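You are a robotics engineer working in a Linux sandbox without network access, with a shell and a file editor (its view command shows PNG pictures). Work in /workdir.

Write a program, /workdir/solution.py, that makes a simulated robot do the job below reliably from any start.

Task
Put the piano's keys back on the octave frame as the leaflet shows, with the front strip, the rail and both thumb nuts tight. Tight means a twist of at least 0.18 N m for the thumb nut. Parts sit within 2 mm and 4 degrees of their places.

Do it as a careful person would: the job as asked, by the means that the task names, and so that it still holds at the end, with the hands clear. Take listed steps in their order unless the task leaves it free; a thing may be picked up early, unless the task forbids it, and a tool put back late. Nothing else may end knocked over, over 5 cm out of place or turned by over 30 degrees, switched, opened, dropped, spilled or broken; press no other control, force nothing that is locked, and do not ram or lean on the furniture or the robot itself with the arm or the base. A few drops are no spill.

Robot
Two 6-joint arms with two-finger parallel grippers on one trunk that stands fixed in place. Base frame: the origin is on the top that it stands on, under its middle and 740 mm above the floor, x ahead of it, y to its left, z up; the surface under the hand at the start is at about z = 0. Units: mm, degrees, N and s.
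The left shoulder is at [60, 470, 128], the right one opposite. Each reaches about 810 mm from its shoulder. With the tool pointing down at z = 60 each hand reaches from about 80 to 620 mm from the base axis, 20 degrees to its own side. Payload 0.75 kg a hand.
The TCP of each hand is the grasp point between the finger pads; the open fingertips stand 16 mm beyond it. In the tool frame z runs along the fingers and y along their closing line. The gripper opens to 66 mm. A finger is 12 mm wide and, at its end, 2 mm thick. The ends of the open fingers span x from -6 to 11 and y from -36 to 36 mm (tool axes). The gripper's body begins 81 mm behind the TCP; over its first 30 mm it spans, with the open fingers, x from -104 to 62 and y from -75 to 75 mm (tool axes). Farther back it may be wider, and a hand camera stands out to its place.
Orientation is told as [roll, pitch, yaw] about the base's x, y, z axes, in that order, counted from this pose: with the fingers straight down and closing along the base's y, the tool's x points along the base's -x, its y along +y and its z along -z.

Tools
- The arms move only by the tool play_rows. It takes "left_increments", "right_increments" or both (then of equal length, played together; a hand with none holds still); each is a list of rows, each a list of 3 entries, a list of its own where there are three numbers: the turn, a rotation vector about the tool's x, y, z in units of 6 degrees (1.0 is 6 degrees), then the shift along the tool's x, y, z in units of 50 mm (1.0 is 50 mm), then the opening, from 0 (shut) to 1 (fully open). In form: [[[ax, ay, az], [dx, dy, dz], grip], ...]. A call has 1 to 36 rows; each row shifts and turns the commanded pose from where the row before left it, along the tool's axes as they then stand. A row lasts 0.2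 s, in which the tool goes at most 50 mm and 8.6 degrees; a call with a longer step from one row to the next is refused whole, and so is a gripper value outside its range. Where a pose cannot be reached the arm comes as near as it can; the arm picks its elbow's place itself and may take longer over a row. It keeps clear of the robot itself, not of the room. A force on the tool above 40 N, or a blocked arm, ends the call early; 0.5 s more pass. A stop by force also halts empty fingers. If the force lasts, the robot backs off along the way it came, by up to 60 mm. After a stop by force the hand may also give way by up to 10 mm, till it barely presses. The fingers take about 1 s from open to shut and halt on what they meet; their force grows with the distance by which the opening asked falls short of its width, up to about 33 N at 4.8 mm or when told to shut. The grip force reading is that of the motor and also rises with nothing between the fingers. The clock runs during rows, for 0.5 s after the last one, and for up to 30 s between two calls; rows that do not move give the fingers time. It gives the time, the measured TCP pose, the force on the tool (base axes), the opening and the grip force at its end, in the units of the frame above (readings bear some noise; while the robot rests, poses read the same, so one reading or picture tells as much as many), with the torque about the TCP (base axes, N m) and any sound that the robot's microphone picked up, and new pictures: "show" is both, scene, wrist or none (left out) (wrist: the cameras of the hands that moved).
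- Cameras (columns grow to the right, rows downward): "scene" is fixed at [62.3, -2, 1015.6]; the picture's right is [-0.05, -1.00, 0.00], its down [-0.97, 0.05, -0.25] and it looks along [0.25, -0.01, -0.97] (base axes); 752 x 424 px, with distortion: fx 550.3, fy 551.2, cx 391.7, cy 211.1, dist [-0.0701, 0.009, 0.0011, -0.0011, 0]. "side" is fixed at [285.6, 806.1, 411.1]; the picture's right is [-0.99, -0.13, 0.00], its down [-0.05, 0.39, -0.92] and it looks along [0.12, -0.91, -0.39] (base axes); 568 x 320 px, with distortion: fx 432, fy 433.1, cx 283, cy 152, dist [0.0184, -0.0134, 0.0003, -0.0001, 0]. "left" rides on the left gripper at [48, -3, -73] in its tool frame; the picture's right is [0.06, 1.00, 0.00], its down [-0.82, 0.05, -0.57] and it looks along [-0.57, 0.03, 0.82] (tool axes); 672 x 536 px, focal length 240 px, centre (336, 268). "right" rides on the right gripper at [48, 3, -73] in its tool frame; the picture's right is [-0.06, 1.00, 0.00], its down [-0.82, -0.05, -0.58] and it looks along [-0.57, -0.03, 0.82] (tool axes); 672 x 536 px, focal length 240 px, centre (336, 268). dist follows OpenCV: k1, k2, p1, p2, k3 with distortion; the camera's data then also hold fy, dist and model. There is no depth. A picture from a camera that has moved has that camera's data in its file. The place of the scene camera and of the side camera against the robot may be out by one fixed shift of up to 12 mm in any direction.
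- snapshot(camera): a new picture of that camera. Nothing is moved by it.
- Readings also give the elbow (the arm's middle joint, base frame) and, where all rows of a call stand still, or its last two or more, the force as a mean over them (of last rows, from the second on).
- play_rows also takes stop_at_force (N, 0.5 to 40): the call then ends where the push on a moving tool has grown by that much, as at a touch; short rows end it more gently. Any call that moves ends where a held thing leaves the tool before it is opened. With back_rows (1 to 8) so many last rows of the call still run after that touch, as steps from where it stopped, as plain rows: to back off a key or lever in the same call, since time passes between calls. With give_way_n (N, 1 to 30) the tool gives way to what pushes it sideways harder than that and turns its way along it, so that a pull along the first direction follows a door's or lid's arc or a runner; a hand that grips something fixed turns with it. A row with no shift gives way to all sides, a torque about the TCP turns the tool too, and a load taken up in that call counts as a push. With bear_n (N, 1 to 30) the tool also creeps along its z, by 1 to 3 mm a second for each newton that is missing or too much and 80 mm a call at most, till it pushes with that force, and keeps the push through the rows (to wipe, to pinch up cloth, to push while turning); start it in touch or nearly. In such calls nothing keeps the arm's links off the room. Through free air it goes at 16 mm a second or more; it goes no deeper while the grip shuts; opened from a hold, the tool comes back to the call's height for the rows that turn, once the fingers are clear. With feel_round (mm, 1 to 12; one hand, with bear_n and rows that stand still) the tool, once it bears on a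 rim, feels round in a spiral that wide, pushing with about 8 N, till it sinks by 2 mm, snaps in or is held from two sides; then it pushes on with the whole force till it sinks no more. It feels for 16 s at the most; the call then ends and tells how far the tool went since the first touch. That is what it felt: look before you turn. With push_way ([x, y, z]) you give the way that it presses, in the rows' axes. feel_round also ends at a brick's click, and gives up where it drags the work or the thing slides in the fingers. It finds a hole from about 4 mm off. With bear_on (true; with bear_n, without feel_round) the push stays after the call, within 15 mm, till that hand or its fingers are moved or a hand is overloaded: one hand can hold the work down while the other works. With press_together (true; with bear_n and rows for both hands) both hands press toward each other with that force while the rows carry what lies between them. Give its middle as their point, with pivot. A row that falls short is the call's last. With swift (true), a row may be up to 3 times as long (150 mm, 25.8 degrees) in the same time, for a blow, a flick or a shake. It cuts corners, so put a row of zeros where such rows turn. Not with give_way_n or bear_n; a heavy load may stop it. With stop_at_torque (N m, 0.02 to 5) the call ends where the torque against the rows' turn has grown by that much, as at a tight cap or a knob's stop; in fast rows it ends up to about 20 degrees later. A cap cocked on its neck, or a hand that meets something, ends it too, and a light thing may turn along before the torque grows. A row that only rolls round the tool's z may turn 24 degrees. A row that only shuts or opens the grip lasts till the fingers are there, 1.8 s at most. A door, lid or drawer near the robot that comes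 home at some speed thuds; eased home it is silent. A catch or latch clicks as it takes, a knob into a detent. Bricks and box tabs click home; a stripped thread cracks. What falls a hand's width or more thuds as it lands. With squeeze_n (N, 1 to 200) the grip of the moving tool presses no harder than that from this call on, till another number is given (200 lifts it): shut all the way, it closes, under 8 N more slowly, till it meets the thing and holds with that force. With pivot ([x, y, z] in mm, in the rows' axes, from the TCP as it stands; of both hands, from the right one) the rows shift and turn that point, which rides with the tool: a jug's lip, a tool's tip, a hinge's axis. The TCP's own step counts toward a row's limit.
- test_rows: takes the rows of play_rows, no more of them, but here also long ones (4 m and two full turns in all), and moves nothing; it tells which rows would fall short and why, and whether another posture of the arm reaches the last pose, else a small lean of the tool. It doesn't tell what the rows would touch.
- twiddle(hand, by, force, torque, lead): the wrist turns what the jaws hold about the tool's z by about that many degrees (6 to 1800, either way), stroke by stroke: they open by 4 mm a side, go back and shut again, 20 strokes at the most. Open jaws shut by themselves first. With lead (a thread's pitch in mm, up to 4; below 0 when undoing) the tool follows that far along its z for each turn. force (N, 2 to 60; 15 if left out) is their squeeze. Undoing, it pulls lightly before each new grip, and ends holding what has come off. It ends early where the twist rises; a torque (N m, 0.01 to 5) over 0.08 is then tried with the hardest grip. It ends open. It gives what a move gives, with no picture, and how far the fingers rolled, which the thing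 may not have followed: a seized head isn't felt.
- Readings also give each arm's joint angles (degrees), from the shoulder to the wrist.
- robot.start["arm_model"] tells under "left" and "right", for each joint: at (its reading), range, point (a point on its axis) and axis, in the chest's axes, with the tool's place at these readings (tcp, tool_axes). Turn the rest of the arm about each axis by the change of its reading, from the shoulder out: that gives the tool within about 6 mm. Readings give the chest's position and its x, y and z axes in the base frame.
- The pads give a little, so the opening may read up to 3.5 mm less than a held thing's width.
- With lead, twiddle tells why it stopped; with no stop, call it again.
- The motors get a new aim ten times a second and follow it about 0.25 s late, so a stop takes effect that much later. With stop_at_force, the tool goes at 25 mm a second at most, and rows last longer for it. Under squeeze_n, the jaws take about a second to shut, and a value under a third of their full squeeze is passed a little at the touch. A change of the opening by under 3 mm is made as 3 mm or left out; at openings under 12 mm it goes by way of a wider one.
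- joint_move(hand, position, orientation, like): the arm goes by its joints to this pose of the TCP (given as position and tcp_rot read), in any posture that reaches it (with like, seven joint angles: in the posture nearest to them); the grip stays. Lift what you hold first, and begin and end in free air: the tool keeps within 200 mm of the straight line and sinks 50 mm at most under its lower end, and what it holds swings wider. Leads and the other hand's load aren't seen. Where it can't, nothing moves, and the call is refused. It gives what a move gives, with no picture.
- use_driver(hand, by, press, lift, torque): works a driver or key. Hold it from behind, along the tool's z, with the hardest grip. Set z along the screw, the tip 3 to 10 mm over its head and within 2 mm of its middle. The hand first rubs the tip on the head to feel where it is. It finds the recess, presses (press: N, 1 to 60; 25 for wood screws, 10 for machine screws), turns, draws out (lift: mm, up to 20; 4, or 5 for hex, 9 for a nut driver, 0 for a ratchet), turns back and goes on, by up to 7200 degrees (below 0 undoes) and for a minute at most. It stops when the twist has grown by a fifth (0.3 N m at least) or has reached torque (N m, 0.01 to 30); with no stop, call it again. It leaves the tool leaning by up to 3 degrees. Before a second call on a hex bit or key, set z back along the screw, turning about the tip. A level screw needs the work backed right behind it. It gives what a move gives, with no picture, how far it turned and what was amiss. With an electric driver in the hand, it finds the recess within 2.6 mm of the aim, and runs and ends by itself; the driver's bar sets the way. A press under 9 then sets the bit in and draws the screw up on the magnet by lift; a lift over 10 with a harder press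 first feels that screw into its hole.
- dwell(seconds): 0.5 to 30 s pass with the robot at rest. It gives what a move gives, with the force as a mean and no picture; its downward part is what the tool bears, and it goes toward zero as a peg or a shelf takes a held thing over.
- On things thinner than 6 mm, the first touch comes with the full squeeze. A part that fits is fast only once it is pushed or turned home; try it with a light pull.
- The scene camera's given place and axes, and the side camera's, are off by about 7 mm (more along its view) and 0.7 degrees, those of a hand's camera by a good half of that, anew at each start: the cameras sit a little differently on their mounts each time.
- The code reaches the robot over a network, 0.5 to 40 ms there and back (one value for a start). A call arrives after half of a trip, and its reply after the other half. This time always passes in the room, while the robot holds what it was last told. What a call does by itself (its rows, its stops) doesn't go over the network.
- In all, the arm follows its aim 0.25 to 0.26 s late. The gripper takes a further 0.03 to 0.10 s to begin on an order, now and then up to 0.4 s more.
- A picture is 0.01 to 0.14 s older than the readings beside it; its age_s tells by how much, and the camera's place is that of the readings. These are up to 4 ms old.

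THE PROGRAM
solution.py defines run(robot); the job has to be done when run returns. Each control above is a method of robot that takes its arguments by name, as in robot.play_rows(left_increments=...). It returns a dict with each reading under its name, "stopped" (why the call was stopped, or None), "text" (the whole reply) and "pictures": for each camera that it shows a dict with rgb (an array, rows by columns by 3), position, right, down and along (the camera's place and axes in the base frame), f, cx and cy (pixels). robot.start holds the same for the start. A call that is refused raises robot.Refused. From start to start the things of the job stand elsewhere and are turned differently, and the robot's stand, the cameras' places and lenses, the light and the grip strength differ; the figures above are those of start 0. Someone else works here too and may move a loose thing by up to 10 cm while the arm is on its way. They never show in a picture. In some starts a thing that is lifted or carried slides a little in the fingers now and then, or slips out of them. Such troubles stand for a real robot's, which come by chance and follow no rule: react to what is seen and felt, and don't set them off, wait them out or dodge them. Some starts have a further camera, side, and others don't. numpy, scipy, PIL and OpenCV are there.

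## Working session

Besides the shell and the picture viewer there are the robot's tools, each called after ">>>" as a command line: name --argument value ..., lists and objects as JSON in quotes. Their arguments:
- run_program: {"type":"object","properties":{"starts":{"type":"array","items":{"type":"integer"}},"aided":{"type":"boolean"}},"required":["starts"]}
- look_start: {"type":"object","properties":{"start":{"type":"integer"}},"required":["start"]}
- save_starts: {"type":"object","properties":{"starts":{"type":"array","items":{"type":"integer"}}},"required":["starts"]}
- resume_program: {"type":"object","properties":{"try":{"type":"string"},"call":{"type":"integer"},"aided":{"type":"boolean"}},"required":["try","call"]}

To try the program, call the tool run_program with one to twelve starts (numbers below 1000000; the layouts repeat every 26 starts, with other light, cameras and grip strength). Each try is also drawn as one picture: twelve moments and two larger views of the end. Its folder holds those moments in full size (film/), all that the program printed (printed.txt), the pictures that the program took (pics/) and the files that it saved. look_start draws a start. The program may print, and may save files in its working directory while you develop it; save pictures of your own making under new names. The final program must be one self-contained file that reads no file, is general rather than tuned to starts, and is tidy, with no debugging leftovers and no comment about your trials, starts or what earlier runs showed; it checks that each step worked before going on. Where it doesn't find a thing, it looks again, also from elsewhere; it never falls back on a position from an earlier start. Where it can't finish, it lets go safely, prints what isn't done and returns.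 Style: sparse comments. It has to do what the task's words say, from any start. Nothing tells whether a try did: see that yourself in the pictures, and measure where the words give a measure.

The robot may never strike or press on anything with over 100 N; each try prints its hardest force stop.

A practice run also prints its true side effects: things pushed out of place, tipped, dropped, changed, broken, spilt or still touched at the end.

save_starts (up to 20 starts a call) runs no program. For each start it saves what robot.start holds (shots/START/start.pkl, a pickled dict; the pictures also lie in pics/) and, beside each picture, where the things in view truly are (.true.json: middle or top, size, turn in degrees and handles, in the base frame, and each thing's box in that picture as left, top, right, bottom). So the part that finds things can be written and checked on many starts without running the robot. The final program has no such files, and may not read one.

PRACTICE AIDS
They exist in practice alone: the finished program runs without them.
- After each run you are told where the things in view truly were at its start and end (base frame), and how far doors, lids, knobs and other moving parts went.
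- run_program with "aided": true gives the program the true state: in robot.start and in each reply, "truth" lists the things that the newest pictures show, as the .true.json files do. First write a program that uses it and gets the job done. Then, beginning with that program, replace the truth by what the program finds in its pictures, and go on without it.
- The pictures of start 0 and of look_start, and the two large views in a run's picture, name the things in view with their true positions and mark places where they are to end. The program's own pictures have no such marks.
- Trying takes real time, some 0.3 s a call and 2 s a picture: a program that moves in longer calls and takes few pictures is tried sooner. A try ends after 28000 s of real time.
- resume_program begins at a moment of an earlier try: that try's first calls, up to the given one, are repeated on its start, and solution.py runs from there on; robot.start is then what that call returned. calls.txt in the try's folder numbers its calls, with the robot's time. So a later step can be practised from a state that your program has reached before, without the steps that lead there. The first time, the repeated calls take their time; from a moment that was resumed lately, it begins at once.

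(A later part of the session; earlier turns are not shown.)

```bash
cd /workdir; cat src/c_view.py src/d_scene.py
```

```text
# ---------------------------------------------------------------- pictures

# The outline of a finger as its camera sees it: (x, y beyond the pad, z) in the tool's axes.
FINGER = np.array([(-36, 12, -70), (-36, 8.5, -50), (0.1, -0.1, 15.2), (10.1, 0.2, 16.2),
                   (18, 23.4, -29.5), (25, 23.4, -40), (25, 300, -40), (-36, 300, -70)])
FINGER_EDGES = np.array([(FINGER[3], (15, 14.5, -12)), (FINGER[2], FINGER[3]), ((-6, 1.6, -1), FINGER[2])])


class View:
    def __init__(self, arm, picture):
        self.arm = arm
        q = arm.inverse(camera_pose(picture) @ inv(arm.read_mount), arm.q)
        if q is not None:
            arm.q = q
        self.T = arm.pose @ arm.mount
        self.f, self.middle = picture['f'], np.array([picture['cx'] - 0.5, picture['cy'] + 0.2])
        rgb = picture['rgb'].astype(np.float32)
        self.size = np.array(rgb.shape[1::-1])
        self.log = np.log(cv2.GaussianBlur(rgb, (0, 0), 0.7) + 25)
        self.light = cv2.GaussianBlur((rgb / 255) ** 1.5, (0, 0), 0.7)
        self.gap = arm.gap
        self.mask_fingers()

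    def mask_fingers(self):
        mask = np.zeros(self.size[::-1], np.uint8)
        for s in (-1, 1):
            finger = (FINGER + [0, self.gap / 2, 0]) * [1, s, 1]
            outline = self.project(finger, self.arm.mount)[0].astype(np.int32)
            cv2.fillPoly(mask, [outline], 1)
        mask[[0, -1]] = mask[:, [0, -1]] = 1
        self.clear = cv2.dilate(mask, np.ones((7, 7), np.uint8)) == 0

    def without(self, things):
        """This view with the things blanked out."""
        mask = self.clear.astype(np.uint8)
        for thing in things:
            camera = inv(thing.pose) @ self.T
            for uv, depth in (self.project(points, camera) for points in thing.shape.solids):
                if (depth > 10).any():
                    cv2.fillConvexPoly(mask, cv2.convexHull(uv[depth > 10].astype(np.int32)), 0)
        other = copy.copy(self)
        other.clear = mask > 0
        return other

    def project(self, points, T=None):
        c = apply(inv(self.T if T is None else T), points)
        return self.middle + self.f * c[:, :2] / np.maximum(c[:, 2:], 1), c[:, 2]

    def shows(self, uv):
        x, y = np.clip(uv, 0, self.size - 1).astype(int).T
        return self.clear[y, x]

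    def rays(self, uv):
        return np.c_[(uv - self.middle) / self.f, np.ones(len(uv))] @ self.T[:3, :3].T

    def colours(self, points):
        """The colour at each point of a grid, and whether it is in sight."""
        uv = self.project(points.reshape(-1, 3))[0]
        spots = uv.reshape(*points.shape[:2], 2).clip(-9, 9999).astype(np.float32)
        return cv2.remap(self.log, spots, None, cv2.INTER_LINEAR), self.shows(uv).reshape(points.shape[:2])

    def likeness(self, points, name):
        colours, shown = self.colours(points)
        off = colours - COLOURS[PAINT[name]]
        hue, light = PAINTS[name][3:]
        distance = ((off[..., ::2] - off[..., 1:2]) ** 2).sum(2) / hue ** 2 + (off.mean(2) / light) ** 2
        return (shown / (1 + (distance / 7) ** 2)).astype(np.float32)

    def outline(self, points, ways, T=None):
        """Pixels, edge normals, depths, pixels per mm, and how a point's shift moves its edge."""
        T = self.T if T is None else T
        uv, depth = self.project(points, T)
        along = (self.project(points + 0.1 * ways, T)[0] - uv) / 0.1
        scale = norm(along, axis=1) + 1e-9
        normal = along[:, ::-1] * [1, -1] / scale[:, None]
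        slope = np.c_[self.f * normal, -(normal * (uv - self.middle)).sum(1)] @ T[:3, :3].T
        return uv, normal, depth, scale, slope / np.maximum(depth, 1)[:, None]

    def gradients(self, image, uv, normal, steps):
        spots = (uv[:, None] + steps[:, None] * normal[:, None]
                 + np.array([-1.5, 0, 1.5])[:, None, None, None] * (normal[:, ::-1] * [1, -1])[:, None])
        spots = spots.reshape(3 * len(uv), -1, 2).astype(np.float32)
        values = cv2.remap(image, spots, None, cv2.INTER_LINEAR, borderMode=cv2.BORDER_REPLICATE)
        values = values.reshape(3, len(uv), -1, 3).mean(0)
        return values[:, 2:] - values[:, :-2]

    def edge_scores(self, uv, normal, paint_a, paint_b, steps):
        """How much the inner steps along each normal look like an edge from paint b to paint a."""
        hue = np.eye(3) - 0.7 / 3
        seen = self.gradients(self.log, uv, normal, steps) @ hue
        expected = (COLOURS[paint_a] - COLOURS[paint_b]) @ hue
        score = np.einsum('nkc,nc->nk', seen, expected / norm(expected, axis=1, keepdims=True))
        size = norm(seen, axis=2) + 1e-4
        return np.where(EITHER_WAY[paint_a, paint_b, None], size, score * np.maximum(score, 0) / size)

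    def find_edges(self, uv, normal, paint_a, paint_b, reach):
        """How far along its normal each edge lies, and how clear it is."""
        steps, each = np.arange(-reach - 1.5, reach + 1.6, 0.5), np.arange(len(uv))
        score = self.edge_scores(uv, normal, paint_a, paint_b, steps)
        seen = self.gradients(self.light, uv, normal, steps)
        steps = steps[1:-1]
        k = (score * np.exp(-0.5 * (steps / reach) ** 2))[:, 2:-2].argmax(1) + 2
        strength = score[each, k]
        peak = np.einsum('nkc,nc->nk', seen, seen[each, k])
        for _ in range(2):
            k = k + (peak[each, k + 1] > peak[each, k]) - (peak[each, k - 1] > peak[each, k])
            k = np.clip(k, 1, len(steps) - 2)
        a, b, c = (peak[each, k + i] for i in (-1, 0, 1))
        found = steps[k] + 0.5 * np.clip(0.5 * (a - c) / np.minimum(a - 2 * b + c, -1e-12), -1, 1)
        return found, np.clip((strength - 0.015) / 0.06, 0, 1)

    def rough_step(self, uv, normal, paint_a, paint_b, J, doubt, reach=40):
        """Samples the doubt for the step that brings the most edges near their like."""
        scores = self.edge_scores(uv, normal, paint_a, paint_b, np.arange(-reach - 1, reach + 2))
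        scores = np.tanh(scores / 0.2).astype(np.float32)
        scores[:, [0, -1]] = 0
        root = np.linalg.cholesky(doubt)
        J = J @ root
        # Edges that alone tell of some direction count for more.
        leverage = (J * np.linalg.solve(J.T @ J + 100 * np.eye(len(root)), J.T).T).sum(1) ** 0.7
        draws = np.random.default_rng(0).normal(size=(1200, len(root)))
        draws[0] = 0

        def fittest(tries, blur):
            k = np.clip(np.round(J @ tries.T).astype(int) + reach, 0, 2 * reach)
            merit = leverage @ np.take_along_axis(cv2.GaussianBlur(scores, (15, 1), blur), k, 1)
            return tries[np.argsort(-merit / (1 + (tries ** 2).sum(1) / 150))[:12]]

        best = draws[:1]
        for spread, blur in ((1.5, 2.5), (0.8, 2.2), (0.4, 1.8), (0.2, 1.2)):
            best = fittest(best[np.arange(len(draws)) % len(best)] + spread * draws, blur)
        for way in np.tile(np.linalg.eigh(J.T @ J)[1].T[-6:], (2, 1)):
            best = fittest(best[0] + np.linspace(-4, 4, 161)[:, None] * way, 1.5)
        return root @ fittest(best[0] + 0.08 * draws, 0.8)[0]


def solve_edges(J, found, weight, prior, sofar, reach):
    """Robust least squares for the step that moves the model's edges onto the found ones.
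    Also returns its information and each edge's miss."""
    step = np.zeros(J.shape[1])
    noise = max(1.2, reach / 2)
    for i in range(7):
        width = max(0.5, reach / 1.5 / 1.3 ** i)
        w = weight / (1 + ((found - J @ step) / width) ** 2) ** 2 / noise ** 2
        information = J.T @ (J * w[:, None]) + prior
        step = np.linalg.solve(information, J.T @ (w * found) - prior @ sofar)
    return step, information, np.where(weight > 0.1, abs(found - J @ step), np.inf)


def twist_columns(slope, points, centre):
    return np.c_[slope, np.radians(np.cross(points - centre, slope))]


def calibrate_mount(view):
    """Finds where the camera sits on its hand, from the fingertips against the table."""
    points, ways = [], []
    for s in (-1, 1):
        for a, b in (FINGER_EDGES + [0, view.gap / 2, 0]) * [1, s, 1]:
            points.append(a + np.linspace(0.2, 0.8, 10)[:, None] * (b - a))
            ways.append(np.tile(s * (b - a) / norm(b - a), (10, 1)))
    points, ways = np.vstack(points), np.vstack(ways)
    start = view.arm.read_mount
    blue = view.log[..., 2] - 0.7 * view.log[..., 0]
    normal = view.outline(points, ways, start)[1]
    tries = np.mgrid[-13:13:21j, -13:13:21j, -13:13:21j].reshape(3, -1).T
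    uv = view.project((points - tries[:, None]).reshape(-1, 3), start)[0].reshape(len(tries), -1, 2)
    outside, inside = (blue[tuple(np.round(uv + d * normal).astype(int).T[::-1])] for d in (3, -3))
    x = np.r_[tries[(outside - inside).mean(0).argmax()], 0, 0, 0]
    prior = np.diag(np.array([4, 4, 4, 0.35, 0.35, 0.35]) ** -2.0) * 0.1
    table, finger = (np.full(len(points), PAINT[name]) for name in ('table', 'finger'))
    for reach in (5, 3, 2):
        mount = nudged(start, x, start[:3, 3])
        uv, normal, _, _, slope = view.outline(points, ways, mount)
        found, weight = view.find_edges(uv, normal, table, finger, reach)
        J = -twist_columns(slope, points, mount[:3, 3])
        step, _, miss = solve_edges(J, found, weight, prior, x, reach)
        x += step
    if (miss < 1).mean() < 0.7:
        return False
    view.arm.mount = nudged(start, x, start[:3, 3])
    return True


# ---------------------------------------------------------------- the model of the scene

# How far a part may be from where it is believed: shifts and turns in its carrier's axes.
LYING = 3, 3, 0.1, 0.05, 0.05, 2
GUESSED = 7, 7, 0.1, 0.05, 0.05, 2
STANDING = 0.3, 0.3, 0.01, 0.01, 0.01, 0.08
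SEATED = 0.3, 0.3, 0.3, 0.2, 0.2, 0.15
HELD = 0.3, 0.2, 0.25, 0.3, 1.5, 0.2
JUST_TAKEN = 2, 0.6, 1.2, 0.7, 2, 0.5
SLID = 6, 1.5, 4, 2, 6, 1.5
JUST_SEATED = 0.7, 0.7, 3, 1.5, 1.5, 0.3
ON_STUD = 0.5, 0.5, 2, 0.3, 0.3, 0.1
NUDGED = 3, 3, 0.01, 0.01, 0.01, 1
ASKEW = 3, 3, 9, 4, 4, 2
GOOD_MATCH, POOR_MATCH = 0.6, 0.44
THIN = 0.4
OFFSET_SPREAD = np.array([1, 1, 1, 3, 3, 3.0])


class Scene:
    def __init__(self, arms):
        self.arms = arms
        self.frame = Part('frame', shift(x=300))
        self.mat, self.green = None, np.zeros((0, 3))
        self.parts = []
        self.empty_spots = []       # where the fingers shut on nothing
        self.enough = GOOD_MATCH    # the least match that counts
        # Covariance of both arms' joint offsets and of the whole layout's x, y and heading.
        self.doubt = np.diag(np.r_[OFFSET_SPREAD, OFFSET_SPREAD, 100, 100, 30] ** 2)

    def missing(self, kind):
        kinds = WHITES if kind in WHITES else [kind]
        return sum(STOCK[k] for k in kinds) > sum(p.kind in kinds for p in self.parts)

    def on_mat(self, points, margin=0.0):
        if self.mat is None:
            return np.ones(len(points), bool)
        place, half = self.mat
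        return (abs(apply(inv(place), points)[:, :2]) < half + margin).all(1)

    def cast(self, view, uv, things):
        """Depth, paint and thing (-1 for the ground) at these pixels."""
        eye, rays = view.T[:3, 3], view.rays(uv)
        fall = np.maximum(-rays[:, 2], 1e-3)
        mat = self.on_mat(eye + rays * ((eye[2] - MAT_TOP) / fall)[:, None])
        depth = (eye[2] - MAT_TOP * mat + 0.5) / fall
        paint, owner = np.where(mat, PAINT['mat'], PAINT['table']), np.full(len(uv), -1)
        for i, thing in enumerate(things):
            d, p = thing.shape.cast(thing.pose, eye, rays)
            nearer = d < depth
            depth[nearer], paint[nearer], owner[nearer] = d[nearer], p[nearer], i
        return depth, paint, owner

    def edges(self, view, things):
        """Points on the edges that the picture should show, and how sharply."""
        poses = [thing.pose for thing in things]
        points = np.vstack([apply(T, t.shape.points) for t, T in zip(things, poses)])
        ways = np.vstack([t.shape.ways @ T[:3, :3].T for t, T in zip(things, poses)])
        owner = np.repeat(np.arange(len(things)), [len(t.shape.lots) for t in things])
        lots = np.concatenate([t.shape.lots for t in things])
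        uv, normal, depth, scale, slope = view.outline(points, ways)
        k = np.flatnonzero((depth > 20) & view.shows(uv) & (scale > 0.2) & (lots < scale * 0.3))
        spots = uv[k] + np.array([0.3, -0.3, 1.7, -1.7])[:, None, None] * normal[k]
        met, paint, _ = (a.reshape(4, -1) for a in self.cast(view, spots.reshape(-1, 2), things))
        shown = ((abs(met[:2].min(0) - depth[k]) < 0.012 * depth[k])
                 & (paint[0] != paint[1]) & DISTINCT[paint[2], paint[3]])
        k, paint = k[shown], paint[:, shown]
        # An edge is blurred by a thin face beside it, and by what the nut's chamfer mirrors.
        sharpness = np.select([(paint[:2] != paint[2:]).any(0), (paint == PAINT['brass']).any(0)], [THIN, 0.62], 1)
        return points[k], slope[k], owner[k], sharpness, (uv[k], normal[k], paint[2], paint[3])

    def things_for(self, view):
        return [self.frame] + [p for p in self.parts if p.carrier in (None, self.frame, view.arm)]

    def drift(self, arm):
        """The offsets change as the arm moves. Returns where they are in the covariance."""
        own = slice(0, 6) if arm is self.arms[0] else slice(6, 12)
        moved, keep = inv(arm.last_seen) @ arm.pose, np.ones(15)
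        noise = 0.001 + (norm(moved[:3, 3]) + 3 * norm(angles(moved))) / 3e3
        keep[own] = np.sqrt(1 - noise / (noise + OFFSET_SPREAD ** 2))
        self.doubt *= np.outer(keep, keep)
        self.doubt[own, own] += np.diag((1 - keep[own] ** 2) * OFFSET_SPREAD ** 2)
        arm.offset = arm.offset * keep[own]
        arm.last_seen = arm.pose
        return own

    def fit(self, view, free=None, things=None, frame_shift=(0, 0, 0), rough=True, learn=True):
        """Moves the arm's offsets and the things until their edges lie on the picture's. Those in
        free may move by as much as it gives. Returns how well each thing in sight matches, 0 to 1."""
        arm, frame, free = view.arm, self.frame, free or {}
        things = things or self.things_for(view)
        own = self.drift(arm)
        usual = {None: LYING, frame: SEATED, arm: HELD}
        spreads = [free.get(t, STANDING if t is frame else usual[t.carrier]) for t in things]
        doubt = block_diag(self.doubt, np.diag(np.ravel(spreads) ** 2))
        prior, x = inv(doubt), np.zeros(len(doubt))
        offsets, centre = [a.offset for a in self.arms], frame.centre
        places = {thing: thing.place for thing in things + self.parts}
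        blocks = {thing: slice(15 + 6 * i, 21 + 6 * i) for i, thing in enumerate(things)}
        pivots = {t: TIP if t.carrier is arm else apply(t.place, t.shape.centre) for t in things}
        standing = np.array([thing.carrier is not arm for thing in things])

        def assume(x):
            for a, offset, change in zip(self.arms, offsets, (x[:6], x[6:12])):
                a.offset = offset + change
            layout = nudged(np.eye(4), np.r_[x[12:14], 0, 0, 0, x[14]], centre)
            for thing, place in places.items():
                if thing in blocks:
                    place = nudged(place, x[blocks[thing]], pivots[thing])
                thing.place = place if thing.carrier else layout @ place
            view.T = arm.pose @ arm.mount
            return layout

        def linearised():
            assume(x)
            points, slope, owner, sharpness, edges = self.edges(view, things)
            tool, joints = arm.forward(arm.q + arm.offset)
            J = np.zeros((len(points), len(x)))
            J[:, own] = -twist_columns(slope, points, tool[:3, 3]) @ joints * standing[owner, None]
            J[:, 12:15] = twist_columns(slope, points, centre)[:, [0, 1, 5]] * standing[owner, None]
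            crosswise = np.zeros(len(points), bool)
            for i, thing in enumerate(things):
                k = owner == i
                crosswise[k] = np.greater(*abs(slope[k] @ thing.pose[:3, :3]).T[[0, 1]])
                T = thing.carrier.pose if thing.carrier else np.eye(4)
                J[k, blocks[thing]] = twist_columns(slope[k] @ T[:3, :3], apply(inv(T), points[k]), pivots[thing])
                if thing.carrier is frame:
                    J[k, blocks[frame]] = twist_columns(slope[k], points[k], frame.centre)
            return J, owner, crosswise, sharpness, edges

        x[[15, 16, 20]] = frame_shift
        for thing in [None] * rough + [thing for thing in free if thing is not frame]:
            J, owner, *_, edges = linearised()
            k = np.flatnonzero(owner == things.index(thing) if thing else standing[owner])
            k, block = k[::len(k) // 400 + 1], blocks.get(thing, slice(0, 21))
            if len(k) > 10:
                x[block] += view.rough_step(*(e[k] for e in edges), J[k, block], doubt[block, block])
        for reach in (6, 4, 2.5, 2):
            J, owner, crosswise, sharpness, edges = linearised()
            if len(J) < 12:
                assume(0 * x)
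                return {}
            found, clarity = view.find_edges(*edges, reach)
            step, information, miss = solve_edges(J * sharpness[:, None], found * sharpness, clarity, prior, x, reach)
            x += step
        match, good, weight = {}, miss < np.where(sharpness == THIN, 0.7, 1), TELLING[edges[2], edges[3]] * np.where(sharpness == THIN, 0.4, 1)
        for i, thing in enumerate(things):
            its = np.array([t is thing or (t.carrier is thing and t not in free) for t in things])[owner] * weight
            if its.sum() >= 6:
                slack = 10 if thing is frame else 4 if thing.carrier is arm else 1
                ways = (0.2 + (good @ (its * k) + slack) / (its @ k + slack) for k in (crosswise, ~crosswise))
                match[thing] = min(good @ its / its.sum(), *ways)
        weight *= standing[owner]
        if good @ weight < 0.55 * weight.sum():
            x[:15] = 0
            match = {thing: share for thing, share in match.items() if thing.carrier is arm}
        elif learn:
            self.doubt = inv(information)[:15, :15]
        for thing in things:
            if match.get(thing, 0) < self.enough or (thing.carrier is frame and thing not in free):
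                x[blocks[thing]] = 0
        x[17:20] = 0
        layout = assume(x)
        self.green = apply(layout, self.green)
        self.mat = self.mat and (layout @ self.mat[0], self.mat[1])
        return match
```

```bash
cd /workdir; cat src/e_search.py src/f_plan.py; cat dev/wrap.py dev/full.py dev/lg.sh
```

```text
# ---------------------------------------------------------------- finding things

CELL = 2.5
STOCK = {**dict.fromkeys(WHITES, 1), 'black': 5, 'nut': 2, 'rail': 1, 'strip': 1}


def level_grid(centre, half, z):
    y, x = np.mgrid[-half:half + 1, -half:half + 1] * CELL
    return np.dstack([x + centre[0], y + centre[1], z + 0 * x])


def resting(shape, roll=0.0):
    """The pose in which a shape lies on z = 0, its middle over the origin."""
    T = turn(x=roll) @ pose(-shape.centre)
    return shift(z=-min(apply(T, shape.points)[:, 2].min(), apply(T, [0, 0, 0])[2])) @ T


def top_faces(solids):
    """The two main paints that these (shape, pose) show from above: name, mask and heights on a grid."""
    half = int(max(norm(apply(T, shape.points)[:, :2], axis=1).max() for shape, T in solids) / CELL) + 5
    eye = np.array([0, 0, 1e5])
    rays = (level_grid((0, 0), half, 0).reshape(-1, 3) - eye) / 1e5
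    depths, paints = np.array([shape.cast(T, eye, rays) for shape, T in solids]).transpose(1, 0, 2)
    heights = (1e5 - depths.min(0)).reshape(2 * half + 1, -1).clip(0)
    paints = np.where(heights > 0, paints[depths.argmin(0), np.arange(len(rays))].reshape(heights.shape), -1)
    areas = np.bincount(paints[paints >= 0].astype(int))
    return [(list(PAINTS)[p], (paints == p).astype(np.float32), heights)
            for p in np.argsort(-areas)[:2] if areas[p] > 0.12 * areas.max()]


def proposals(view, solids, ground, headings, count, radius=340):
    """Poses, best first, at which the top faces of these (shape, pose) show."""
    centre, layers = view.T[:2, 3] + view.T[:2, 2] * radius / 4, []
    for name, inside, heights in top_faces(solids):
        half = len(inside) // 2
        ring = cv2.dilate(inside, np.ones((9, 9))) - cv2.dilate(inside, np.ones((3, 3)))
        grid = level_grid(centre, int(radius / CELL), ground + np.median(heights[inside > 0]))
        layers.append((view.likeness(grid, name), inside / inside.sum() - 0.8 * ring / ring.sum()))
    scores = []
    for angle in headings:
        M = cv2.getRotationMatrix2D((half, half), -angle, 1)
        maps = [cv2.filter2D(likeness, -1, cv2.warpAffine(kernel, M, kernel.shape),
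                             borderType=cv2.BORDER_CONSTANT) for likeness, kernel in layers]
        scores.append(np.prod(np.maximum(maps, 0), 0) ** (1 / len(maps)))
    best, which = np.max(scores, 0), np.argmax(scores, 0)
    grid = level_grid(centre, int(radius / CELL), ground)
    for _ in range(count):
        at = np.unravel_index(best.argmax(), best.shape)
        if best[at] < 0.38:
            return
        T = pose(grid[at]) @ turn(z=headings[which[at]])
        yield T.copy()
        best[(abs(apply(inv(T), grid)[..., :2]) < [half * CELL / 2, 11]).all(2)] = 0


def note_misfits(view, T):
    """How unlike each white key the one at this pose looks: by its dot, and by where its head sits."""
    across = np.linspace(-20, 20, 41)
    x, y = np.meshgrid(np.linspace(-157, -139, 7), across)
    head = view.likeness(apply(T, np.dstack([x, y, 19.8 + 0 * x])), 'white').mean(1)
    middle = across[np.convolve(head, np.hanning(31), 'same').argmax()]
    x, y = np.mgrid[-5:5:7j, -5:5:7j]
    white = np.median(view.colours(apply(T, np.dstack([x - 148, y + middle, 19.8 + 0 * x])))[0], (0, 1))
    r, a = np.mgrid[2:7:6j, 0:6.1:20j]
    dot, shown = view.colours(apply(T, np.dstack([DOT_X + r * np.cos(a), middle + r * np.sin(a), 19.8 + 0 * r])))
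    if not shown.all():
        return np.zeros(len(WHITES))
    tints = np.vstack([dot.mean((0, 1)) - white, COLOURS[[PAINT[n] for n in WHITES]] - COLOURS[PAINT['white']]])
    tints = np.c_[tints - tints.mean(1, keepdims=True), 0.3 * tints.mean(1)]
    tints /= norm(tints, axis=1, keepdims=True) + 1e-6
    misfits = (norm(tints[1:] - tints[0], axis=1) / 0.15) ** 2 + ((middle - np.array([*HEAD_Y.values()])) / 2) ** 2
    return np.minimum(misfits - misfits.min(), 20) * (200 / norm(view.T[:3, 3] - apply(T, [DOT_X, 0, 0]))) ** 3


def name_keys(scene, view):
    """Shares out the free notes among the loose white keys."""
    keys = [p for p in scene.parts if p.kind in WHITES and p.carrier is None]
    free = [i for i, note in enumerate(WHITES) if all(p.kind != note for p in scene.parts if p.carrier)]
    for key in keys:
        others = [thing for thing in scene.things_for(view) if thing is not key]
        key.misfits = 0.8 * key.misfits + note_misfits(view.without(others), key.pose)
    if keys:
        for i, k in zip(*linear_sum_assignment([key.misfits[free] for key in keys])):
            keys[i].kind = WHITES[free[k]]


def find_frame(scene, view):
    frame = scene.frame
    seated = [p for p in scene.parts if p.carrier is frame]
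    solids = [(frame.shape, np.eye(4))] + [(p.shape, p.place) for p in seated]
    for T in proposals(view, solids, 0, np.arange(-60, 61, 3), 3):
        moved = np.r_[T[:2, 3] - frame.pose[:2, 3], heading(T) - heading(frame.pose)]
        match = scene.fit(view, {frame: (5, 5, 0.01, 0.01, 0.01, 2)}, [frame] + seated, moved, rough=False)
        if match.get(frame, 0) > scene.enough:
            return True
    return False


def find_mat(scene, view):
    """Widens the mat's rectangle to the green that this picture shows."""
    grid = level_grid(view.T[:2, 3], 160, MAT_TOP)
    green = cv2.blur(view.likeness(grid, 'mat'), (3, 3)) > 0.5
    green = cv2.morphologyEx(green.astype(np.uint8), cv2.MORPH_OPEN, np.ones((5, 5)))
    scene.green = np.vstack([scene.green, grid[green > 0]])
    if len(scene.green) > 500:
        centre, size, angle = cv2.minAreaRect(scene.green[:, :2].astype(np.float32))
        quarter = round(angle / 90)
        scene.mat = shift(*centre) @ turn(z=angle - 90 * quarter), np.roll(size, quarter) / 2


def find_parts(scene, view, radius=340):
    """Adds the missing parts that this picture shows."""
    for model in ('D', 'black', 'nut', 'rail', 'strip'):
        shape = SHAPES[model]
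        rest = resting(shape)
        headings = np.arange(0, {'nut': 1, 'rail': 180, 'strip': 180}.get(model, 360), 4)
        if not scene.missing(model):
            continue
        for T in proposals(view.without(scene.things_for(view)), [(shape, rest)], MAT_TOP, headings, 9, radius):
            if not scene.on_mat(T[None, :3, 3] + [80, 0, 0], 110)[0]:
                continue
            if not scene.on_mat(T[None, :3, 3], 5)[0]:
                eye = view.T[:3, 3]
                T[:3, 3] += (T[:3, 3] - eye) * MAT_TOP / (eye[2] - MAT_TOP - shape.high[2])
                T[2, 3] = 0
            part = Part(model, T @ rest)
            if confirmed(scene, view, part) and sum(norm(part.centre - spot) < 15 for spot in scene.empty_spots) < 2:
                scene.parts.append(part)
            if not scene.missing(model):
                break
    name_keys(scene, view)


def in_sight(view, part):
    """Whether most of the part shows, and the ends that tell where it is."""
    shape = part.shape
    along = np.linspace(-0.53, 0.53, 24)[:, None] * (shape.high - shape.low) * [1, 0, 0]
    spine = apply(part.pose, shape.centre + along) + [0, 0, 0.8 * shape.centre[2]]
    shown = view.shows(view.project(spine)[0])
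    return shown.mean() > 0.7 and shown[[0, -1]].sum() > (part.kind in ('rail', 'strip'))


def painted(view, part):
    """How well the part's top faces show their paints, where they do so worst."""
    middle, shares = np.r_[part.centre[:2], 0], []
    for name, inside, heights in top_faces([(part.shape, pose(-middle) @ part.pose)]):
        points = level_grid(middle, len(inside) // 2, heights)[cv2.erode(inside, np.ones((3, 3))) > 0]
        points = points[view.shows(view.project(points)[0])]
        if len(points) < 4:
            return 0
        along = points @ part.pose[:3, 0]
        likeness = view.likeness(points[None, along.argsort()], name)[0]
        shares += [piece.mean() for piece in np.array_split(likeness, int(np.ptp(along) / 40) + 1) if len(piece)]
    return min(shares)


def confirmed(scene, view, part):
    """Fits a proposed part. Returns whether its edges and its colours are there."""
    things = scene.things_for(view)
    rest = view.without(things)
    for _ in range(2 if part.kind in WHITES else 1):
        if not in_sight(rest, part):
            return False
        if part.kind in WHITES:
            misfits = note_misfits(view, part.pose)
            if not misfits.any():
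                return False
            part.kind = WHITES[misfits.argmin()]
        share = scene.fit(view, {part: GUESSED}, things + [part], rough=False, learn=False).get(part, 0)
    colours = painted(rest, part)
    if part.kind in (*WHITES, 'black'):
        share = max(share, min(share + 0.2, (share + colours) / 2 - 0.03))
    return in_sight(rest, part) and share > scene.enough and colours > scene.enough - 0.2


def forget_gone(scene, view):
    """Drops the loose parts that should show well and do not."""
    for part in [p for p in scene.parts if p.carrier is None and norm(p.centre[:2] - view.T[:2, 3]) < 220]:
        rest = view.without([thing for thing in scene.things_for(view) if thing is not part])
        if in_sight(rest, part) and painted(rest, part) < 0.2:
            scene.parts.remove(part)


# ---------------------------------------------------------------- grips and plans

CARRY = 100.0       # how high a carried part's underside, or an empty hand's tips, travel
FINGER_BODY = np.array([(x, y, FINGER_TIP - h) for h in (0, 3, 6, 9, 13, 18, 26, 36)
                        for x in np.linspace(-0.4 * h, 10 + 0.17 * h, 4)
                        for y in np.linspace(0, 2 + 0.45 * h, 3)])

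# Where a part is held: its width there, the place along it, and how deep the fingertips reach.
HOLDS = {**{note: (13, -95, 12) for note in WHITES}, 'F': (13, -95, 7), 'black': (10, -80, 9),
         'strip': (11.6, -55, 7), 'rail': (28, -65, 9), 'nut': (28, -1, 13)}


def seats():
    """Name, kind and seat of each part, in the leaflet's order."""
    keys = [(f'key {note}', 'black' if '#' in note else note, shift(BACK_PINS_X, PIN_Y[note], FELT_TOP))
            for note in sorted(NOTES, key=len)]
    return keys + [('front strip', 'strip', shift(SLOT_X, 0, PLATE_TOP) @ turn(z=90)),
                   ('rail', 'rail', shift(STUD_X, 0, RAIL_TOP - SHAPES['rail'].high[2]) @ turn(z=90)),
                   ('left thumb nut', 'nut', shift(STUD_X, STUD_Y, RAIL_TOP) @ turn(z=180)),
                   ('right thumb nut', 'nut', shift(STUD_X, -STUD_Y, RAIL_TOP) @ turn(z=180))]


def alike(kind, T):
    """The poses at which a part looks as it does at T."""
    turns = {'strip': (0, 180), 'rail': (0, 180), 'nut': (0, 45, -45, 90, -90, 135, -135, 180)}
    return [T @ turn(z=angle) for angle in turns.get(kind, [0])]


def grips(kind, final):
    """Tool poses in the part's axes, best first. For its seat a key is held with the camera over its front."""
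    _, middle, depth = HOLDS[kind]
    if kind in ('strip', 'rail'):
        choices = itertools.product([0, 10, -10] + [25, 40, 55] * (not final), [0], range(-20, 11, 10))
    elif kind == 'nut':
        choices = [(0, 0, 0)]
    else:
        choices = itertools.product([0, -12, 12] + [-24, 24, 40] * (not final), [0] + [180] * (not final), [0])
    return [shift(middle + along, 0, SHAPES[kind].high[2] - depth) @ turn(z=flip) @ turn(y=lean) @ DOWN @ pose(-TIP)
            for along, flip, lean in sorted(choices, key=lambda c: (c[0] / 30) ** 2 + (c[2] / 15) ** 2 + c[2] / 99)]


def finger_room(scene, tool, gap, part):
    """How far the fingers stay from everything but this part."""
    points = apply(tool, np.vstack([(FINGER_BODY + [0, gap / 2, 0]) * [1, s, 1] for s in (-1, 1)]))
    solids = [(p.shape, p.pose) for p in (scene.frame, *scene.parts) if p is not part]
    return min(shape.distance(apply(inv(T), points)) for shape, T in solids + [(PINS, scene.frame.pose)])


def opening_for(scene, tool, part):
    """The opening that keeps the fingers clearest of the part and of its neighbours, and that clearance."""
    width = HOLDS[part.kind][0]
    room, gap = max((min(finger_room(scene, tool, width + 2 * spare, part), spare), width + 2 * spare)
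                    for spare in (2, 3, 4, 6, 8))
    return gap, room


def within_reach(arm, places, grip, margins):
    """The places at which the arm can work and from which it can lift, those with the least stretch first."""
    for place in sorted(places, key=lambda T: round(norm((T @ grip)[:2, 3] - arm.pivots[0, :2]) / 20)):
        if all(arm.reach(shift(z=z) @ place @ grip, margins) is not None for z in (max(CARRY - place[2, 3], 40), 0)):
            yield place


def carries(scene, part, source, goals, final, margins):
    """Arm, grip, source and goal with which one hand takes the part from the source to one of the goals."""
    arms = sorted(scene.arms, key=lambda arm: -arm.sign * (goals[0] @ shift(*part.shape.centre))[1, 3])
    for least in (4, 1):
        for grip, arm in itertools.product(grips(part.kind, final), arms):
            goal = next(within_reach(arm, goals, grip, margins), None)
            starts = within_reach(arm, alike(part.kind, source), grip, min(margins, 2))
            for start in starts if goal is not None else []:
                if opening_for(scene, start @ grip, part)[1] >= least:
                    return arm, grip, start, goal
    return None


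def table_spots(scene, part):
    """Places on the table along the mat's front edge, where both arms reach."""
    mat, half = scene.mat
    across = apply(inv(mat), [mat[0, 3] - half[0], 0, 0])[1]
    spots = []
    for aside in (0, -30, 30):
        for angle in [0] if part.kind == 'nut' else [90, -90]:
            middle = apply(mat, [-half[0] - (36 if part.kind == 'nut' else 28), across + aside, 0])
            spots.append(shift(*middle[:2]) @ turn(z=heading(mat) + angle) @ shift(-HOLDS[part.kind][1]))
    return spots


def plan(scene, part, seat):
    """Arm, grip and where the part goes next: its seat, or a spot from which the other arm takes it."""
    goals = alike(part.kind, scene.frame.pose @ seat)
    for margins in (3, 2, 1.4):
        found = carries(scene, part, part.pose, goals, True, margins)
        final = found is not None
        for spot in table_spots(scene, part):
            if not found and carries(scene, part, spot, goals, True, margins):
                found = carries(scene, part, part.pose, [spot], False, margins)
        if found:
            arm, grip, part.place, goal = found
            return arm, grip, goal, final
    raise Trouble('no arm can take it to its place')


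"""dev wrapper: logs everything to log.txt, dumps the scene before/after each fit, prints little"""
import sys,pickle,time,traceback,builtins,re;sys.path.insert(0,'/workdir')
import piano
from piano import *
np.set_printoptions(precision=1,suppress=True,linewidth=220,floatmode='fixed')
class Log:
    f=None;calls=0;t=0;fits=None;brief=''
def log(*a):
    print(f'[{Log.calls}]',*a,file=Log.f,flush=True)
class Proxy:
    def __init__(s,r): s._r=r;s.start=r.start;s.Refused=r.Refused
    def __getattr__(s,n):
        def f(**k):
            Log.calls+=1;o=getattr(s._r,n)(**k);Log.t=o.get('t',Log.t)
            if n=='play_rows':
                side='left' if 'left_increments' in k else 'right'
                extra=[l for l in o['text'].split('\n') if not re.match(r't:|left_|right_|chest|(left|right) joints allow|$',l)]
                if (o['stopped'] or extra) and 'torque grew' not in str(o['stopped']): log('  !!',o['stopped'],extra)
                Log.force=np.array(o[side+'_force']);Log.grip=o[side+'_gripper_force']
                if 'stop_at_torque' in k: Log.torque=o[side+'_torque'][2]
            elif n!='snapshot': log(n,k,o['stopped'],[l for l in o['text'].split('\n') if not re.match(r'left_|right_|chest',l)],o.get(k.get('hand','')+'_position'),o.get(k.get('hand','')+'_force'))
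            return o
        return f
def state(sc,extra=()):
    ps=list(sc.parts)+[p for p in extra if p not in sc.parts and p is not sc.frame]
    car=lambda p: None if p.carrier is None else 'frame' if p.carrier is sc.frame else p.carrier.side
    return dict(frame=sc.frame.place.copy(),mat=sc.mat,green=sc.green[::50].copy(),doubt=sc.doubt.copy(),n=len(sc.parts),parts=[(p.kind,p.place.copy(),car(p)) for p in ps],
        arms=[{k:copy.copy(v) for k,v in vars(a).items() if k!='robot'} for a in sc.arms]),ps
def install_hooks():
    fit0=Scene.fit
    def fit(sc,view,free=None,things=None,frame_shift=(0,0,0),**k):
        k['frame_shift']=frame_shift
        s,ps=state(sc,things or ());t=time.time();m=fit0(sc,view,free,things,**k)
        if k.get('learn',True):
            idx=lambda p: -1 if p is sc.frame else ps.index(p)
            pickle.dump(dict(call=Log.calls,side=view.arm.side,before=s,after=state(sc,things or ())[0],free={idx(p):v for p,v in (free or {}).items()},things=things and [idx(p) for p in things],k=k,match={idx(p):v for p,v in m.items()}),Log.fits);Log.fits.flush()
            main=[p for p in ps if p.carrier is view.arm or p in (free or {})]
            Log.last=f"fr {m.get(sc.frame,0):.2f} "+' '.join(f'{p.kind} {m.get(p,0):.2f}'+(f' hand {apply(inv(p.place),TIP)} {angles(p.place@DOWN)}' if p.carrier is view.arm else '') for p in main)
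            if not any(p.carrier is view.arm for p in main) or free: log(' fit',view.arm.side[0],Log.last,view.arm.pose[:3,3],'off',view.arm.offset,'F',sc.frame.pose[:2,3],round(heading(sc.frame.pose),1),f'{time.time()-t:.1f}s')
        return m
    Scene.fit=fit
    play0=Arm.play
    def play(a,aims,*x,**k):
        q0,c0=a.q.copy(),a.command.copy()
        try: return play0(a,aims,*x,**k)
        finally: pickle.dump((Log.calls,a.side,q0,c0,np.array(aims),a.q.copy(),a.lag.copy(),a.offset.copy(),a.gap,Log.force),Log.moves);Log.moves.flush()
    Arm.play=play
    def note(job,part,*a): log('  ',part.kind,*[str(np.round(x,2) if isinstance(x,float) else x).replace('\n','') for x in a],'|',Log.last,'fz',Log.force[2])
    Job.note=note
    roll0=Arm.roll
    def roll(a,angle,*x,**k):
        q=a.q[5];o=roll0(a,angle,*x,**k)
        if k: log('   roll',angle,k,'turned',round(a.sign*(q-a.q[5])),o[-200:][16:70],'gap',a.gap,'tq',Log.torque,'grip',Log.grip)
        return o
    Arm.roll=roll
    def trace(name,tag):
        f0=getattr(Job,name)
        def f(job,*a,**k):
            log(name,*[getattr(x,'side',None) or getattr(x,'kind',None) or (x if isinstance(x,(str,tuple)) else '') for x in a],f't={Log.t:.0f}');Log.brief+=tag
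            try: return f0(job,*a,**k)
            except Trouble as e:
                if not getattr(e,'seen',0): e.seen=1;log('TROUBLE in',name,e);Log.brief+=f'<{Log.calls}:{e}>'
                raise
        setattr(Job,name,f)
    for n,t in dict(survey='s',pick='p',put_down='d',lower='L',tighten='T',check='c',press='P',install=' ').items():
        if hasattr(Job,n): trace(n,t)
    i0=Job.install
    def install(job,*a,**k):
        pickle.dump((Log.calls,state(job.scene)[0],job.busy and job.busy.side),open(f'state_{Log.calls}.pkl','wb'))
        Log.brief+='|'+str(a[0]);return i0(job,*a,**k)
    Job.install=install
def restore(sc,s):
    for a,d in zip(sc.arms,s['arms']): vars(a).update(copy.deepcopy(d))
    sc.frame.place,sc.mat,sc.doubt=s['frame'].copy(),s['mat'],s['doubt'].copy();ps=[];sc.green=s.get('green',sc.green)
    for k,T,c in s['parts']:
        p=Part(k,T.copy());p.carrier={None:None,'frame':sc.frame,'left':sc.arms[0],'right':sc.arms[1]}[c];ps.append(p)
    sc.parts=ps[:s['n']];return ps
def resumed(robot,run,call):
    d='/workdir/runs/'+run;now=robot.start;robot.start=pickle.load(open(d+'/start.pkl','rb'));pickle.dump(robot.start,open('start.pkl','wb'))
    job=Job(robot);Log.calls,s,busy=pickle.load(open(f'{d}/state_{call}.pkl','rb'));restore(job.scene,s)
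    job.busy=next((a for a in job.arms if a.side==busy),None);return job
def resumed_fit(robot,run,call):
    d='/workdir/runs/'+run;robot.start=pickle.load(open(d+'/start.pkl','rb'));pickle.dump(robot.start,open('start.pkl','wb'))
    job=Job(robot);f=open(d+'/fits.pkl','rb');rec=None
    while 1:
        try: r=pickle.load(f)
        except Exception: break
        if r['call']==call: rec=r
    restore(job.scene,rec['after']);Log.calls=call;Log.force=np.zeros(3)
    job.busy=next(a for a in job.arms if a.side==rec['side']);return job
def main(robot,body=None):
    Log.f=open('log.txt','w');Log.fits=open('fits.pkl','wb');Log.moves=open('moves.pkl','wb');install_hooks();t=time.time()
    pickle.dump({k:v for k,v in robot.start.items()},open('start.pkl','wb'))
    piano.print=lambda *a: log('PRINT',*a)
    try: (body or piano.run)(Proxy(robot))
    except Exception: log(traceback.format_exc());print(traceback.format_exc()[-150:])
    print(Log.brief,f'calls {Log.calls} t {Log.t:.0f} real {time.time()-t:.0f}')
import sys,os;sys.path.insert(0,'/workdir/dev')
from wrap import *
def run(robot): main(robot)
#!/bin/sh
# lg.sh run_start from to [width]
grep -v "joints allow" /workdir/runs/$(echo $1 | sed 's/_/_start/')/log.txt | awk -F'[][]' -v a=$2 -v b=$3 '/^\[/ && $2>=a && $2<=b' | sed 's/ off \[[^]]*\]//; s/  */ /g; s/\[ /[/g' | cut -c1-${4:-170}
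```

```bash
cd /workdir; cat dev/mz.py dev/util.py | head -80; ls runs | tail -14; ls runs/028_start318; dev/lg.sh 028_318 440 500 220
```

```text
from util import *
# mz.py S x0 y0 x1 y1 cols run:call[r][f] ...   (f: refit with current code)
S=float(sys.argv[1]);x0,y0,x1,y1=[int(int(v)*S) for v in sys.argv[2:6]];cols=int(sys.argv[6]);ims=[];C={}
for a in sys.argv[7:]:
    if ':' in a: r,a=a.split(':')
    if r not in C: C[r]={x['call']:x for x in records(r)}
    c=int(a.rstrip('rf'))
    if c in C[r] and 'r' not in a:
        sc,v,ps=rebuild(r,C[r][c],'before' if 'f' in a else 'after')
        if 'f' in a:
            sc.enough=.45;m=refit(sc,v,ps,C[r][c]);print(r,c,round(m.get(sc.frame,0),2),[(ps[i].kind,round(m.get(ps[i],0),2),ps[i].place[:3,3]) for i in C[r][c]['free'] if i>=0])
        im=draw(sc,v,S)
    else: im=cv2.resize(cv2.imread(picfile(r,c)),None,fx=S,fy=S,interpolation=cv2.INTER_CUBIC)
    im=(255*(im[y0:y1,x0:x1]/255)**.7).astype('u1');cv2.putText(im,f'{r}:{c}',(5,im.shape[0]-8),0,.6,(0,255,255),2);ims.append(im)
sheet(ims,cols)
import sys,pickle,glob,types,json,time;sys.path.insert(0,'/workdir')
import piano
from piano import *
np.set_printoptions(precision=2,suppress=True,linewidth=200)
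DOT=dict(zip(['red','orange','yellow','green','blue','purple','pink'],'CDEFGAB'))
def truth_parts(things):
    out=[]
    for t in things:
        n=t['name'];T=pose([*t['centre'][:2],12])@turn(z=t['yaw']+90)
        if n=='octave frame': T[2,3]=0;k='frame'
        elif 'dot' in n: k=DOT[n.split('-')[0]];T=T@shift(85.5,-HEAD_Y[k])
        else: k={'black piano key':'black','key rail':'rail','front strip':'strip','thumb nut':'nut'}[n]
        if k=='black': T=T@shift(59.2)
        if k in('rail','strip'): T=T@turn(z=90)
        out.append(Part(k,T))
    return out
def draw(scene,v,S=1.5,things=None):
    im=(np.exp(v.log)-25)[...,::-1].clip(0,255);im[~v.clear]=im[~v.clear]*.8+[0,0,40];im=cv2.resize(im.astype('u1'),None,fx=S,fy=S,interpolation=cv2.INTER_CUBIC)
    pts,sl,own,sh,(uv,n,pa,pb)=scene.edges(v,things or scene.things_for(v))
    if len(uv):
        d,w=v.find_edges(uv,n,pa,pb,2)
        for p,ok in zip(uv,(abs(d)*sh**.7<1)&(w>.1)): cv2.circle(im,tuple(np.round((p+.5)*S*8-4).astype(int)),7,(255,255,0) if ok else (255,0,255),-1,cv2.LINE_AA,3)
    return im
def sheet(ims,cols,f='/workdir/tmp/a.jpg'):
    ims=list(ims)
    while len(ims)%cols: ims.append(ims[0]*0)
    cv2.imwrite(f,np.vstack([np.hstack(ims[i:i+cols]) for i in range(0,len(ims),cols)]),[1,88])
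sys.path.insert(0,'/workdir/dev')
import wrap,os
def run_dir(r): return sorted(glob.glob(f'/workdir/runs/{r}*'))[0] if '_' not in r else f"/workdir/runs/{r.split('_')[0]}_start{r.split('_')[1]}"
def records(r):
    out=[]
    with open(run_dir(r)+'/fits.pkl','rb') as f:
        while 1:
            try: out.append(pickle.load(f))
            except Exception: return out
def picfile(r,call):
    d=run_dir(r);snaps=[int(l.split()[0]) for l in open(d+'/calls.txt') if 'snapshot' in l]
    fs=sorted((f for f in glob.glob(d+'/pics/*.png') if '/000_' not in f),key=lambda f:int(f.split('/')[-1].split('_')[0]))
    return fs[len(fs)-len(snaps)+snaps.index(call)] if call in snaps else None
def picture(r,call,side):
    b=picfile(r,call)[:-4];p=json.load(open(b+'.json'));p['rgb']=cv2.imread(b+'.png')[...,::-1];return p
_st={}
def rebuild(r,rec,when='before'):
    if r not in _st: _st[r]=pickle.load(open(run_dir(r)+'/start.pkl','rb'))
    arms=[Arm(types.SimpleNamespace(start=_st[r]),s) for s in('left','right')];sc=Scene(arms);ps=wrap.restore(sc,rec[when])
    a=arms[rec['side']=='right'];v=View(a,picture(r,rec['call'],a.side));return sc,v,ps
def refit(sc,v,ps,rec,**k):
    g=lambda i: sc.frame if i<0 else ps[i]
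    return sc.fit(v,{g(i):s for i,s in rec['free'].items()},rec['things'] and [g(i) for i in rec['things']],**{**rec['k'],**k})
np.set_printoptions(precision=2,suppress=True,linewidth=200)
def moves(r):
    out=[]
    with open(run_dir(r)+'/moves.pkl','rb') as f:
        while 1:
            try: out.append(pickle.load(f))
            except Exception: return out
def arms_of(r):
    st=pickle.load(open(run_dir(r)+'/start.pkl','rb'));return {s:Arm(types.SimpleNamespace(start=st),s) for s in('left','right')}
027_start222
027_start226
028_start301
028_start303
028_start306
028_start308
028_start310
028_start313
028_start315
028_start318
028_start320
028_start322
028_start324
028_start326
calls.txt
film
film.png
fits.pkl
log.txt
moves.pkl
pics
printed.txt
solution.py
start.pkl
state_102.pkl
state_134.pkl
state_18.pkl
state_183.pkl
state_223.pkl
state_284.pkl
state_324.pkl
state_352.pkl
state_379.pkl
state_406.pkl
state_439.pkl
state_46.pkl
state_74.pkl
[442] fit l fr 0.86 strip 0.99 [478.6 284.3 102.7] F [283.8 -14.6] -4.8 0.2s
[444] fit l fr 0.73 strip 0.78 [477.2 283.6 66.5] F [283.8 -14.6] -4.8 0.3s
[446] fit l fr 0.79 strip 0.75 [476.2 283.3 45.8] F [283.8 -14.6] -4.8 0.3s
[447] lower left strip (0, 0) t=625
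[449] fit l fr 0.94 strip 0.97 hand [-55.4 0.1 17.4] [-0.0 0.6 -0.1] [186.4 42.6 108.5] F [283.9 -14.6] -4.8 1.0s
[451] fit l fr 0.93 strip 0.99 hand [-55.4 0.1 17.4] [-0.0 0.6 -0.1] [186.4 43.5 93.0] F [284.0 -14.6] -4.9 0.7s
[451] strip [32.4 38.2] [-1.1 0.7 2.6 0.9] [0.0 0.0 0.0] 12 | fr 0.93 strip 0.99 hand [-55.4 0.1 17.4] [-0.0 0.6 -0.1] fz 2.8
[453] fit l fr 0.96 strip 0.98 hand [-55.3 0.1 17.4] [-0.0 0.7 -0.0] [185.6 43.5 80.3] F [284.0 -14.6] -4.9 1.3s
[453] strip [19.8 25.4] [-1.1 -0.3 2.6 -0.1] [0.1 -0.5 0.7] 12 | fr 0.96 strip 0.98 hand [-55.3 0.1 17.4] [-0.0 0.7 -0.0] fz 1.2
[455] fit l fr 0.96 strip 0.89 hand [-55.4 0.1 17.3] [-0.0 0.7 0.0] [185.8 42.5 79.2] F [284.0 -14.6] -4.8 0.6s
[455] strip [18.5 25.0] [0.0 0.1 3.7 0.2] [-0.0 -0.2 0.4] 12 | fr 0.96 strip 0.89 hand [-55.4 0.1 17.3] [-0.0 0.7 0.0] fz 2.1
[457] fit l fr 0.95 strip 0.96 hand [-55.3 0.1 17.3] [-0.0 0.7 0.0] [185.6 43.7 77.4] F [284.0 -14.6] -4.9 0.6s
[457] strip [16.9 22.7] [-1.3 -0.2 2.4 0.0] [0.5 0.8 1.6] 12 | fr 0.95 strip 0.96 hand [-55.3 0.1 17.3] [-0.0 0.7 0.0] fz 1.6
[459] fit l fr 0.95 strip 0.98 hand [-55.4 0.1 17.3] [-0.0 0.7 0.0] [185.7 45.5 77.0] F [284.1 -14.6] -4.9 0.6s
[459] strip [16.9 20.8] [-3.4 -0.1 0.3 -0.6] [0.4 0.5 2.0] 12 | fr 0.95 strip 0.98 hand [-55.4 0.1 17.3] [-0.0 0.7 0.0] fz -0.1
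[461] fit l fr 0.95 strip 0.98 hand [-55.4 0.1 17.2] [-0.1 0.7 0.1] [186.2 45.4 74.5] F [284.1 -14.6] -4.9 0.6s
[461] strip [14.7 17.9] [-3.3 0.4 0.5 -0.3] [-0.1 0.9 0.2] 12 | fr 0.95 strip 0.98 hand [-55.4 0.1 17.2] [-0.1 0.7 0.1] fz 2.6
[464] check left strip t=645
[465] fit l fr 0.93 strip 1.00 [185.2 45.3 118.1] F [284.1 -14.6] -4.9 0.9s
[465] strip check 1.0 [[-0.4 0.2 5.2] [-0.5 0.2 -0.5]] | fr 0.93 strip 1.00 fz -3.2
[467] fit l fr 0.97 strip 1.00 [185.3 46.0 142.1] F [284.1 -14.7] -4.9 1.0s
[467] strip check 1.0 [[-0.7 0.2 8.3] [-0.9 0.2 -0.4]] | fr 0.97 strip 1.00 fz -3.3
[467] TROUBLE in check it is not in its seat
[467] TROUBLE in install no arm can take it to its place
[467] PRINT Stopped at the front strip: no arm can take it to its place. Not in place: front strip, rail, left thumb nut, right thumb nut
```

```bash
cd /workdir; dev/lg.sh 028_324 555 600 220
```

```text
[556] fit l fr 0.91 strip 0.98 hand [-55.0 -0.1 18.5] [0.0 0.5 -0.0] [192.4 53.9 94.1] F [296.1 4.5] -1.3 0.8s
[556] strip [32.0 39.4] [1.3 -2.1 4.9 -1.8] [0.0 0.0 0.0] 11 | fr 0.91 strip 0.98 hand [-55.0 -0.1 18.5] [0.0 0.5 -0.0] fz 2.0
[558] fit l fr 0.94 strip 0.99 hand [-54.8 -0.1 18.4] [0.0 1.9 -0.0] [193.4 53.8 86.1] F [296.2 4.4] -1.3 1.0s
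[558] strip [25.1 27.7] [0.7 -0.7 4.5 -1.3] [0.0 1.0 0.9] 11 | fr 0.94 strip 0.99 hand [-54.8 -0.1 18.4] [0.0 1.9 -0.0] fz 0.9
[560] fit l fr 0.95 strip 0.93 hand [-54.8 -0.2 18.4] [0.0 1.9 -0.1] [194.2 53.8 82.5] F [296.2 4.4] -1.3 0.9s
[560] strip [21.8 23.7] [0.6 0.1 4.4 -0.5] [-0.3 1.6 0.6] 11 | fr 0.95 strip 0.93 hand [-54.8 -0.2 18.4] [0.0 1.9 -0.1] fz 2.1
[562] fit l fr 0.96 strip 0.94 hand [-54.8 -0.2 18.4] [0.0 1.8 -0.1] [194.2 54.0 81.7] F [296.3 4.4] -1.3 1.4s
[562] strip [21.0 22.9] [0.3 0.1 4.1 -0.4] [-0.6 1.7 1.2] 11 | fr 0.96 strip 0.94 hand [-54.8 -0.2 18.4] [0.0 1.8 -0.1] fz 1.8
[564] fit l fr 0.94 strip 0.97 hand [-54.9 -0.1 18.4] [0.0 1.3 -0.0] [194.8 55.0 80.7] F [296.2 4.4] -1.3 1.1s
[564] strip [19.8 22.6] [-0.5 0.8 3.2 0.5] [-0.9 1.0 2.1] 11 | fr 0.94 strip 0.97 hand [-54.9 -0.1 18.4] [0.0 1.3 -0.0] fz 1.4
[566] fit l fr 0.93 strip 0.97 hand [-54.9 -0.1 18.4] [0.0 1.2 0.0] [194.8 55.5 80.6] F [296.1 4.5] -1.3 1.0s
[566] strip [19.7 22.3] [-1.1 0.7 2.7 0.8] [-1.1 0.1 2.4] 11 | fr 0.93 strip 0.97 hand [-54.9 -0.1 18.4] [0.0 1.2 0.0] fz 0.4
[568] fit l fr 0.95 strip 0.97 hand [-54.9 -0.1 18.3] [0.0 1.1 0.0] [194.8 55.7 80.3] F [296.2 4.5] -1.3 1.1s
[568] strip [19.4 22.4] [-1.2 0.6 2.6 0.6] [-1.4 1.6 2.4] 11 | fr 0.95 strip 0.97 hand [-54.9 -0.1 18.3] [0.0 1.1 0.0] fz 1.6
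[570] fit l fr 0.94 strip 0.97 hand [-55.0 -0.2 18.3] [0.0 0.6 -0.0] [194.5 57.7 80.1] F [296.3 4.4] -1.2 0.7s
[570] strip [19.4 21.8] [-3.5 0.2 0.3 0.1] [-1.4 1.2 2.7] 11 | fr 0.94 strip 0.97 hand [-55.0 -0.2 18.3] [0.0 0.6 -0.0] fz 0.6
[572] fit l fr 0.95 strip 0.98 hand [-55.0 -0.2 18.3] [0.0 0.6 -0.0] [194.5 57.7 78.7] F [296.3 4.4] -1.3 0.8s
[572] strip [17.8 20.8] [-3.4 0.1 0.4 0.1] [-1.6 1.4 0.1] 11 | fr 0.95 strip 0.98 hand [-55.0 -0.2 18.3] [0.0 0.6 -0.0] fz 0.9
[574] fit l fr 0.95 strip 0.99 hand [-55.0 -0.2 18.3] [0.0 0.6 -0.1] [194.4 57.7 75.0] F [296.3 4.5] -1.3 1.1s
[574] strip [14.2 17.1] [-3.3 0.1 0.5 0.2] [-1.5 1.7 -0.4] 11 | fr 0.95 strip 0.99 hand [-55.0 -0.2 18.3] [0.0 0.6 -0.1] fz 2.6
[577] check left strip t=734
[578] fit l fr 0.93 strip 1.00 [195.4 58.1 113.7] F [296.3 4.5] -1.2 2.0s
[578] strip check 1.0 [[-0.4 0.1 5.6] [-0.5 0.2 -0.3]] | fr 0.93 strip 1.00 fz -2.9
[580] fit l fr 0.96 strip 1.00 [194.7 58.4 138.0] F [296.3 4.5] -1.2 1.1s
[580] strip check 1.0 [[-0.8 0.2 10.2] [-1.1 0.3 -0.0]] | fr 0.96 strip 1.00 fz -3.4
[580] TROUBLE in check it is not in its seat
[580] TROUBLE in install no arm can take it to its place
[580] PRINT Stopped at the front strip: no arm can take it to its place. Not in place: front strip, rail, left thumb nut, right thumb nut
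```

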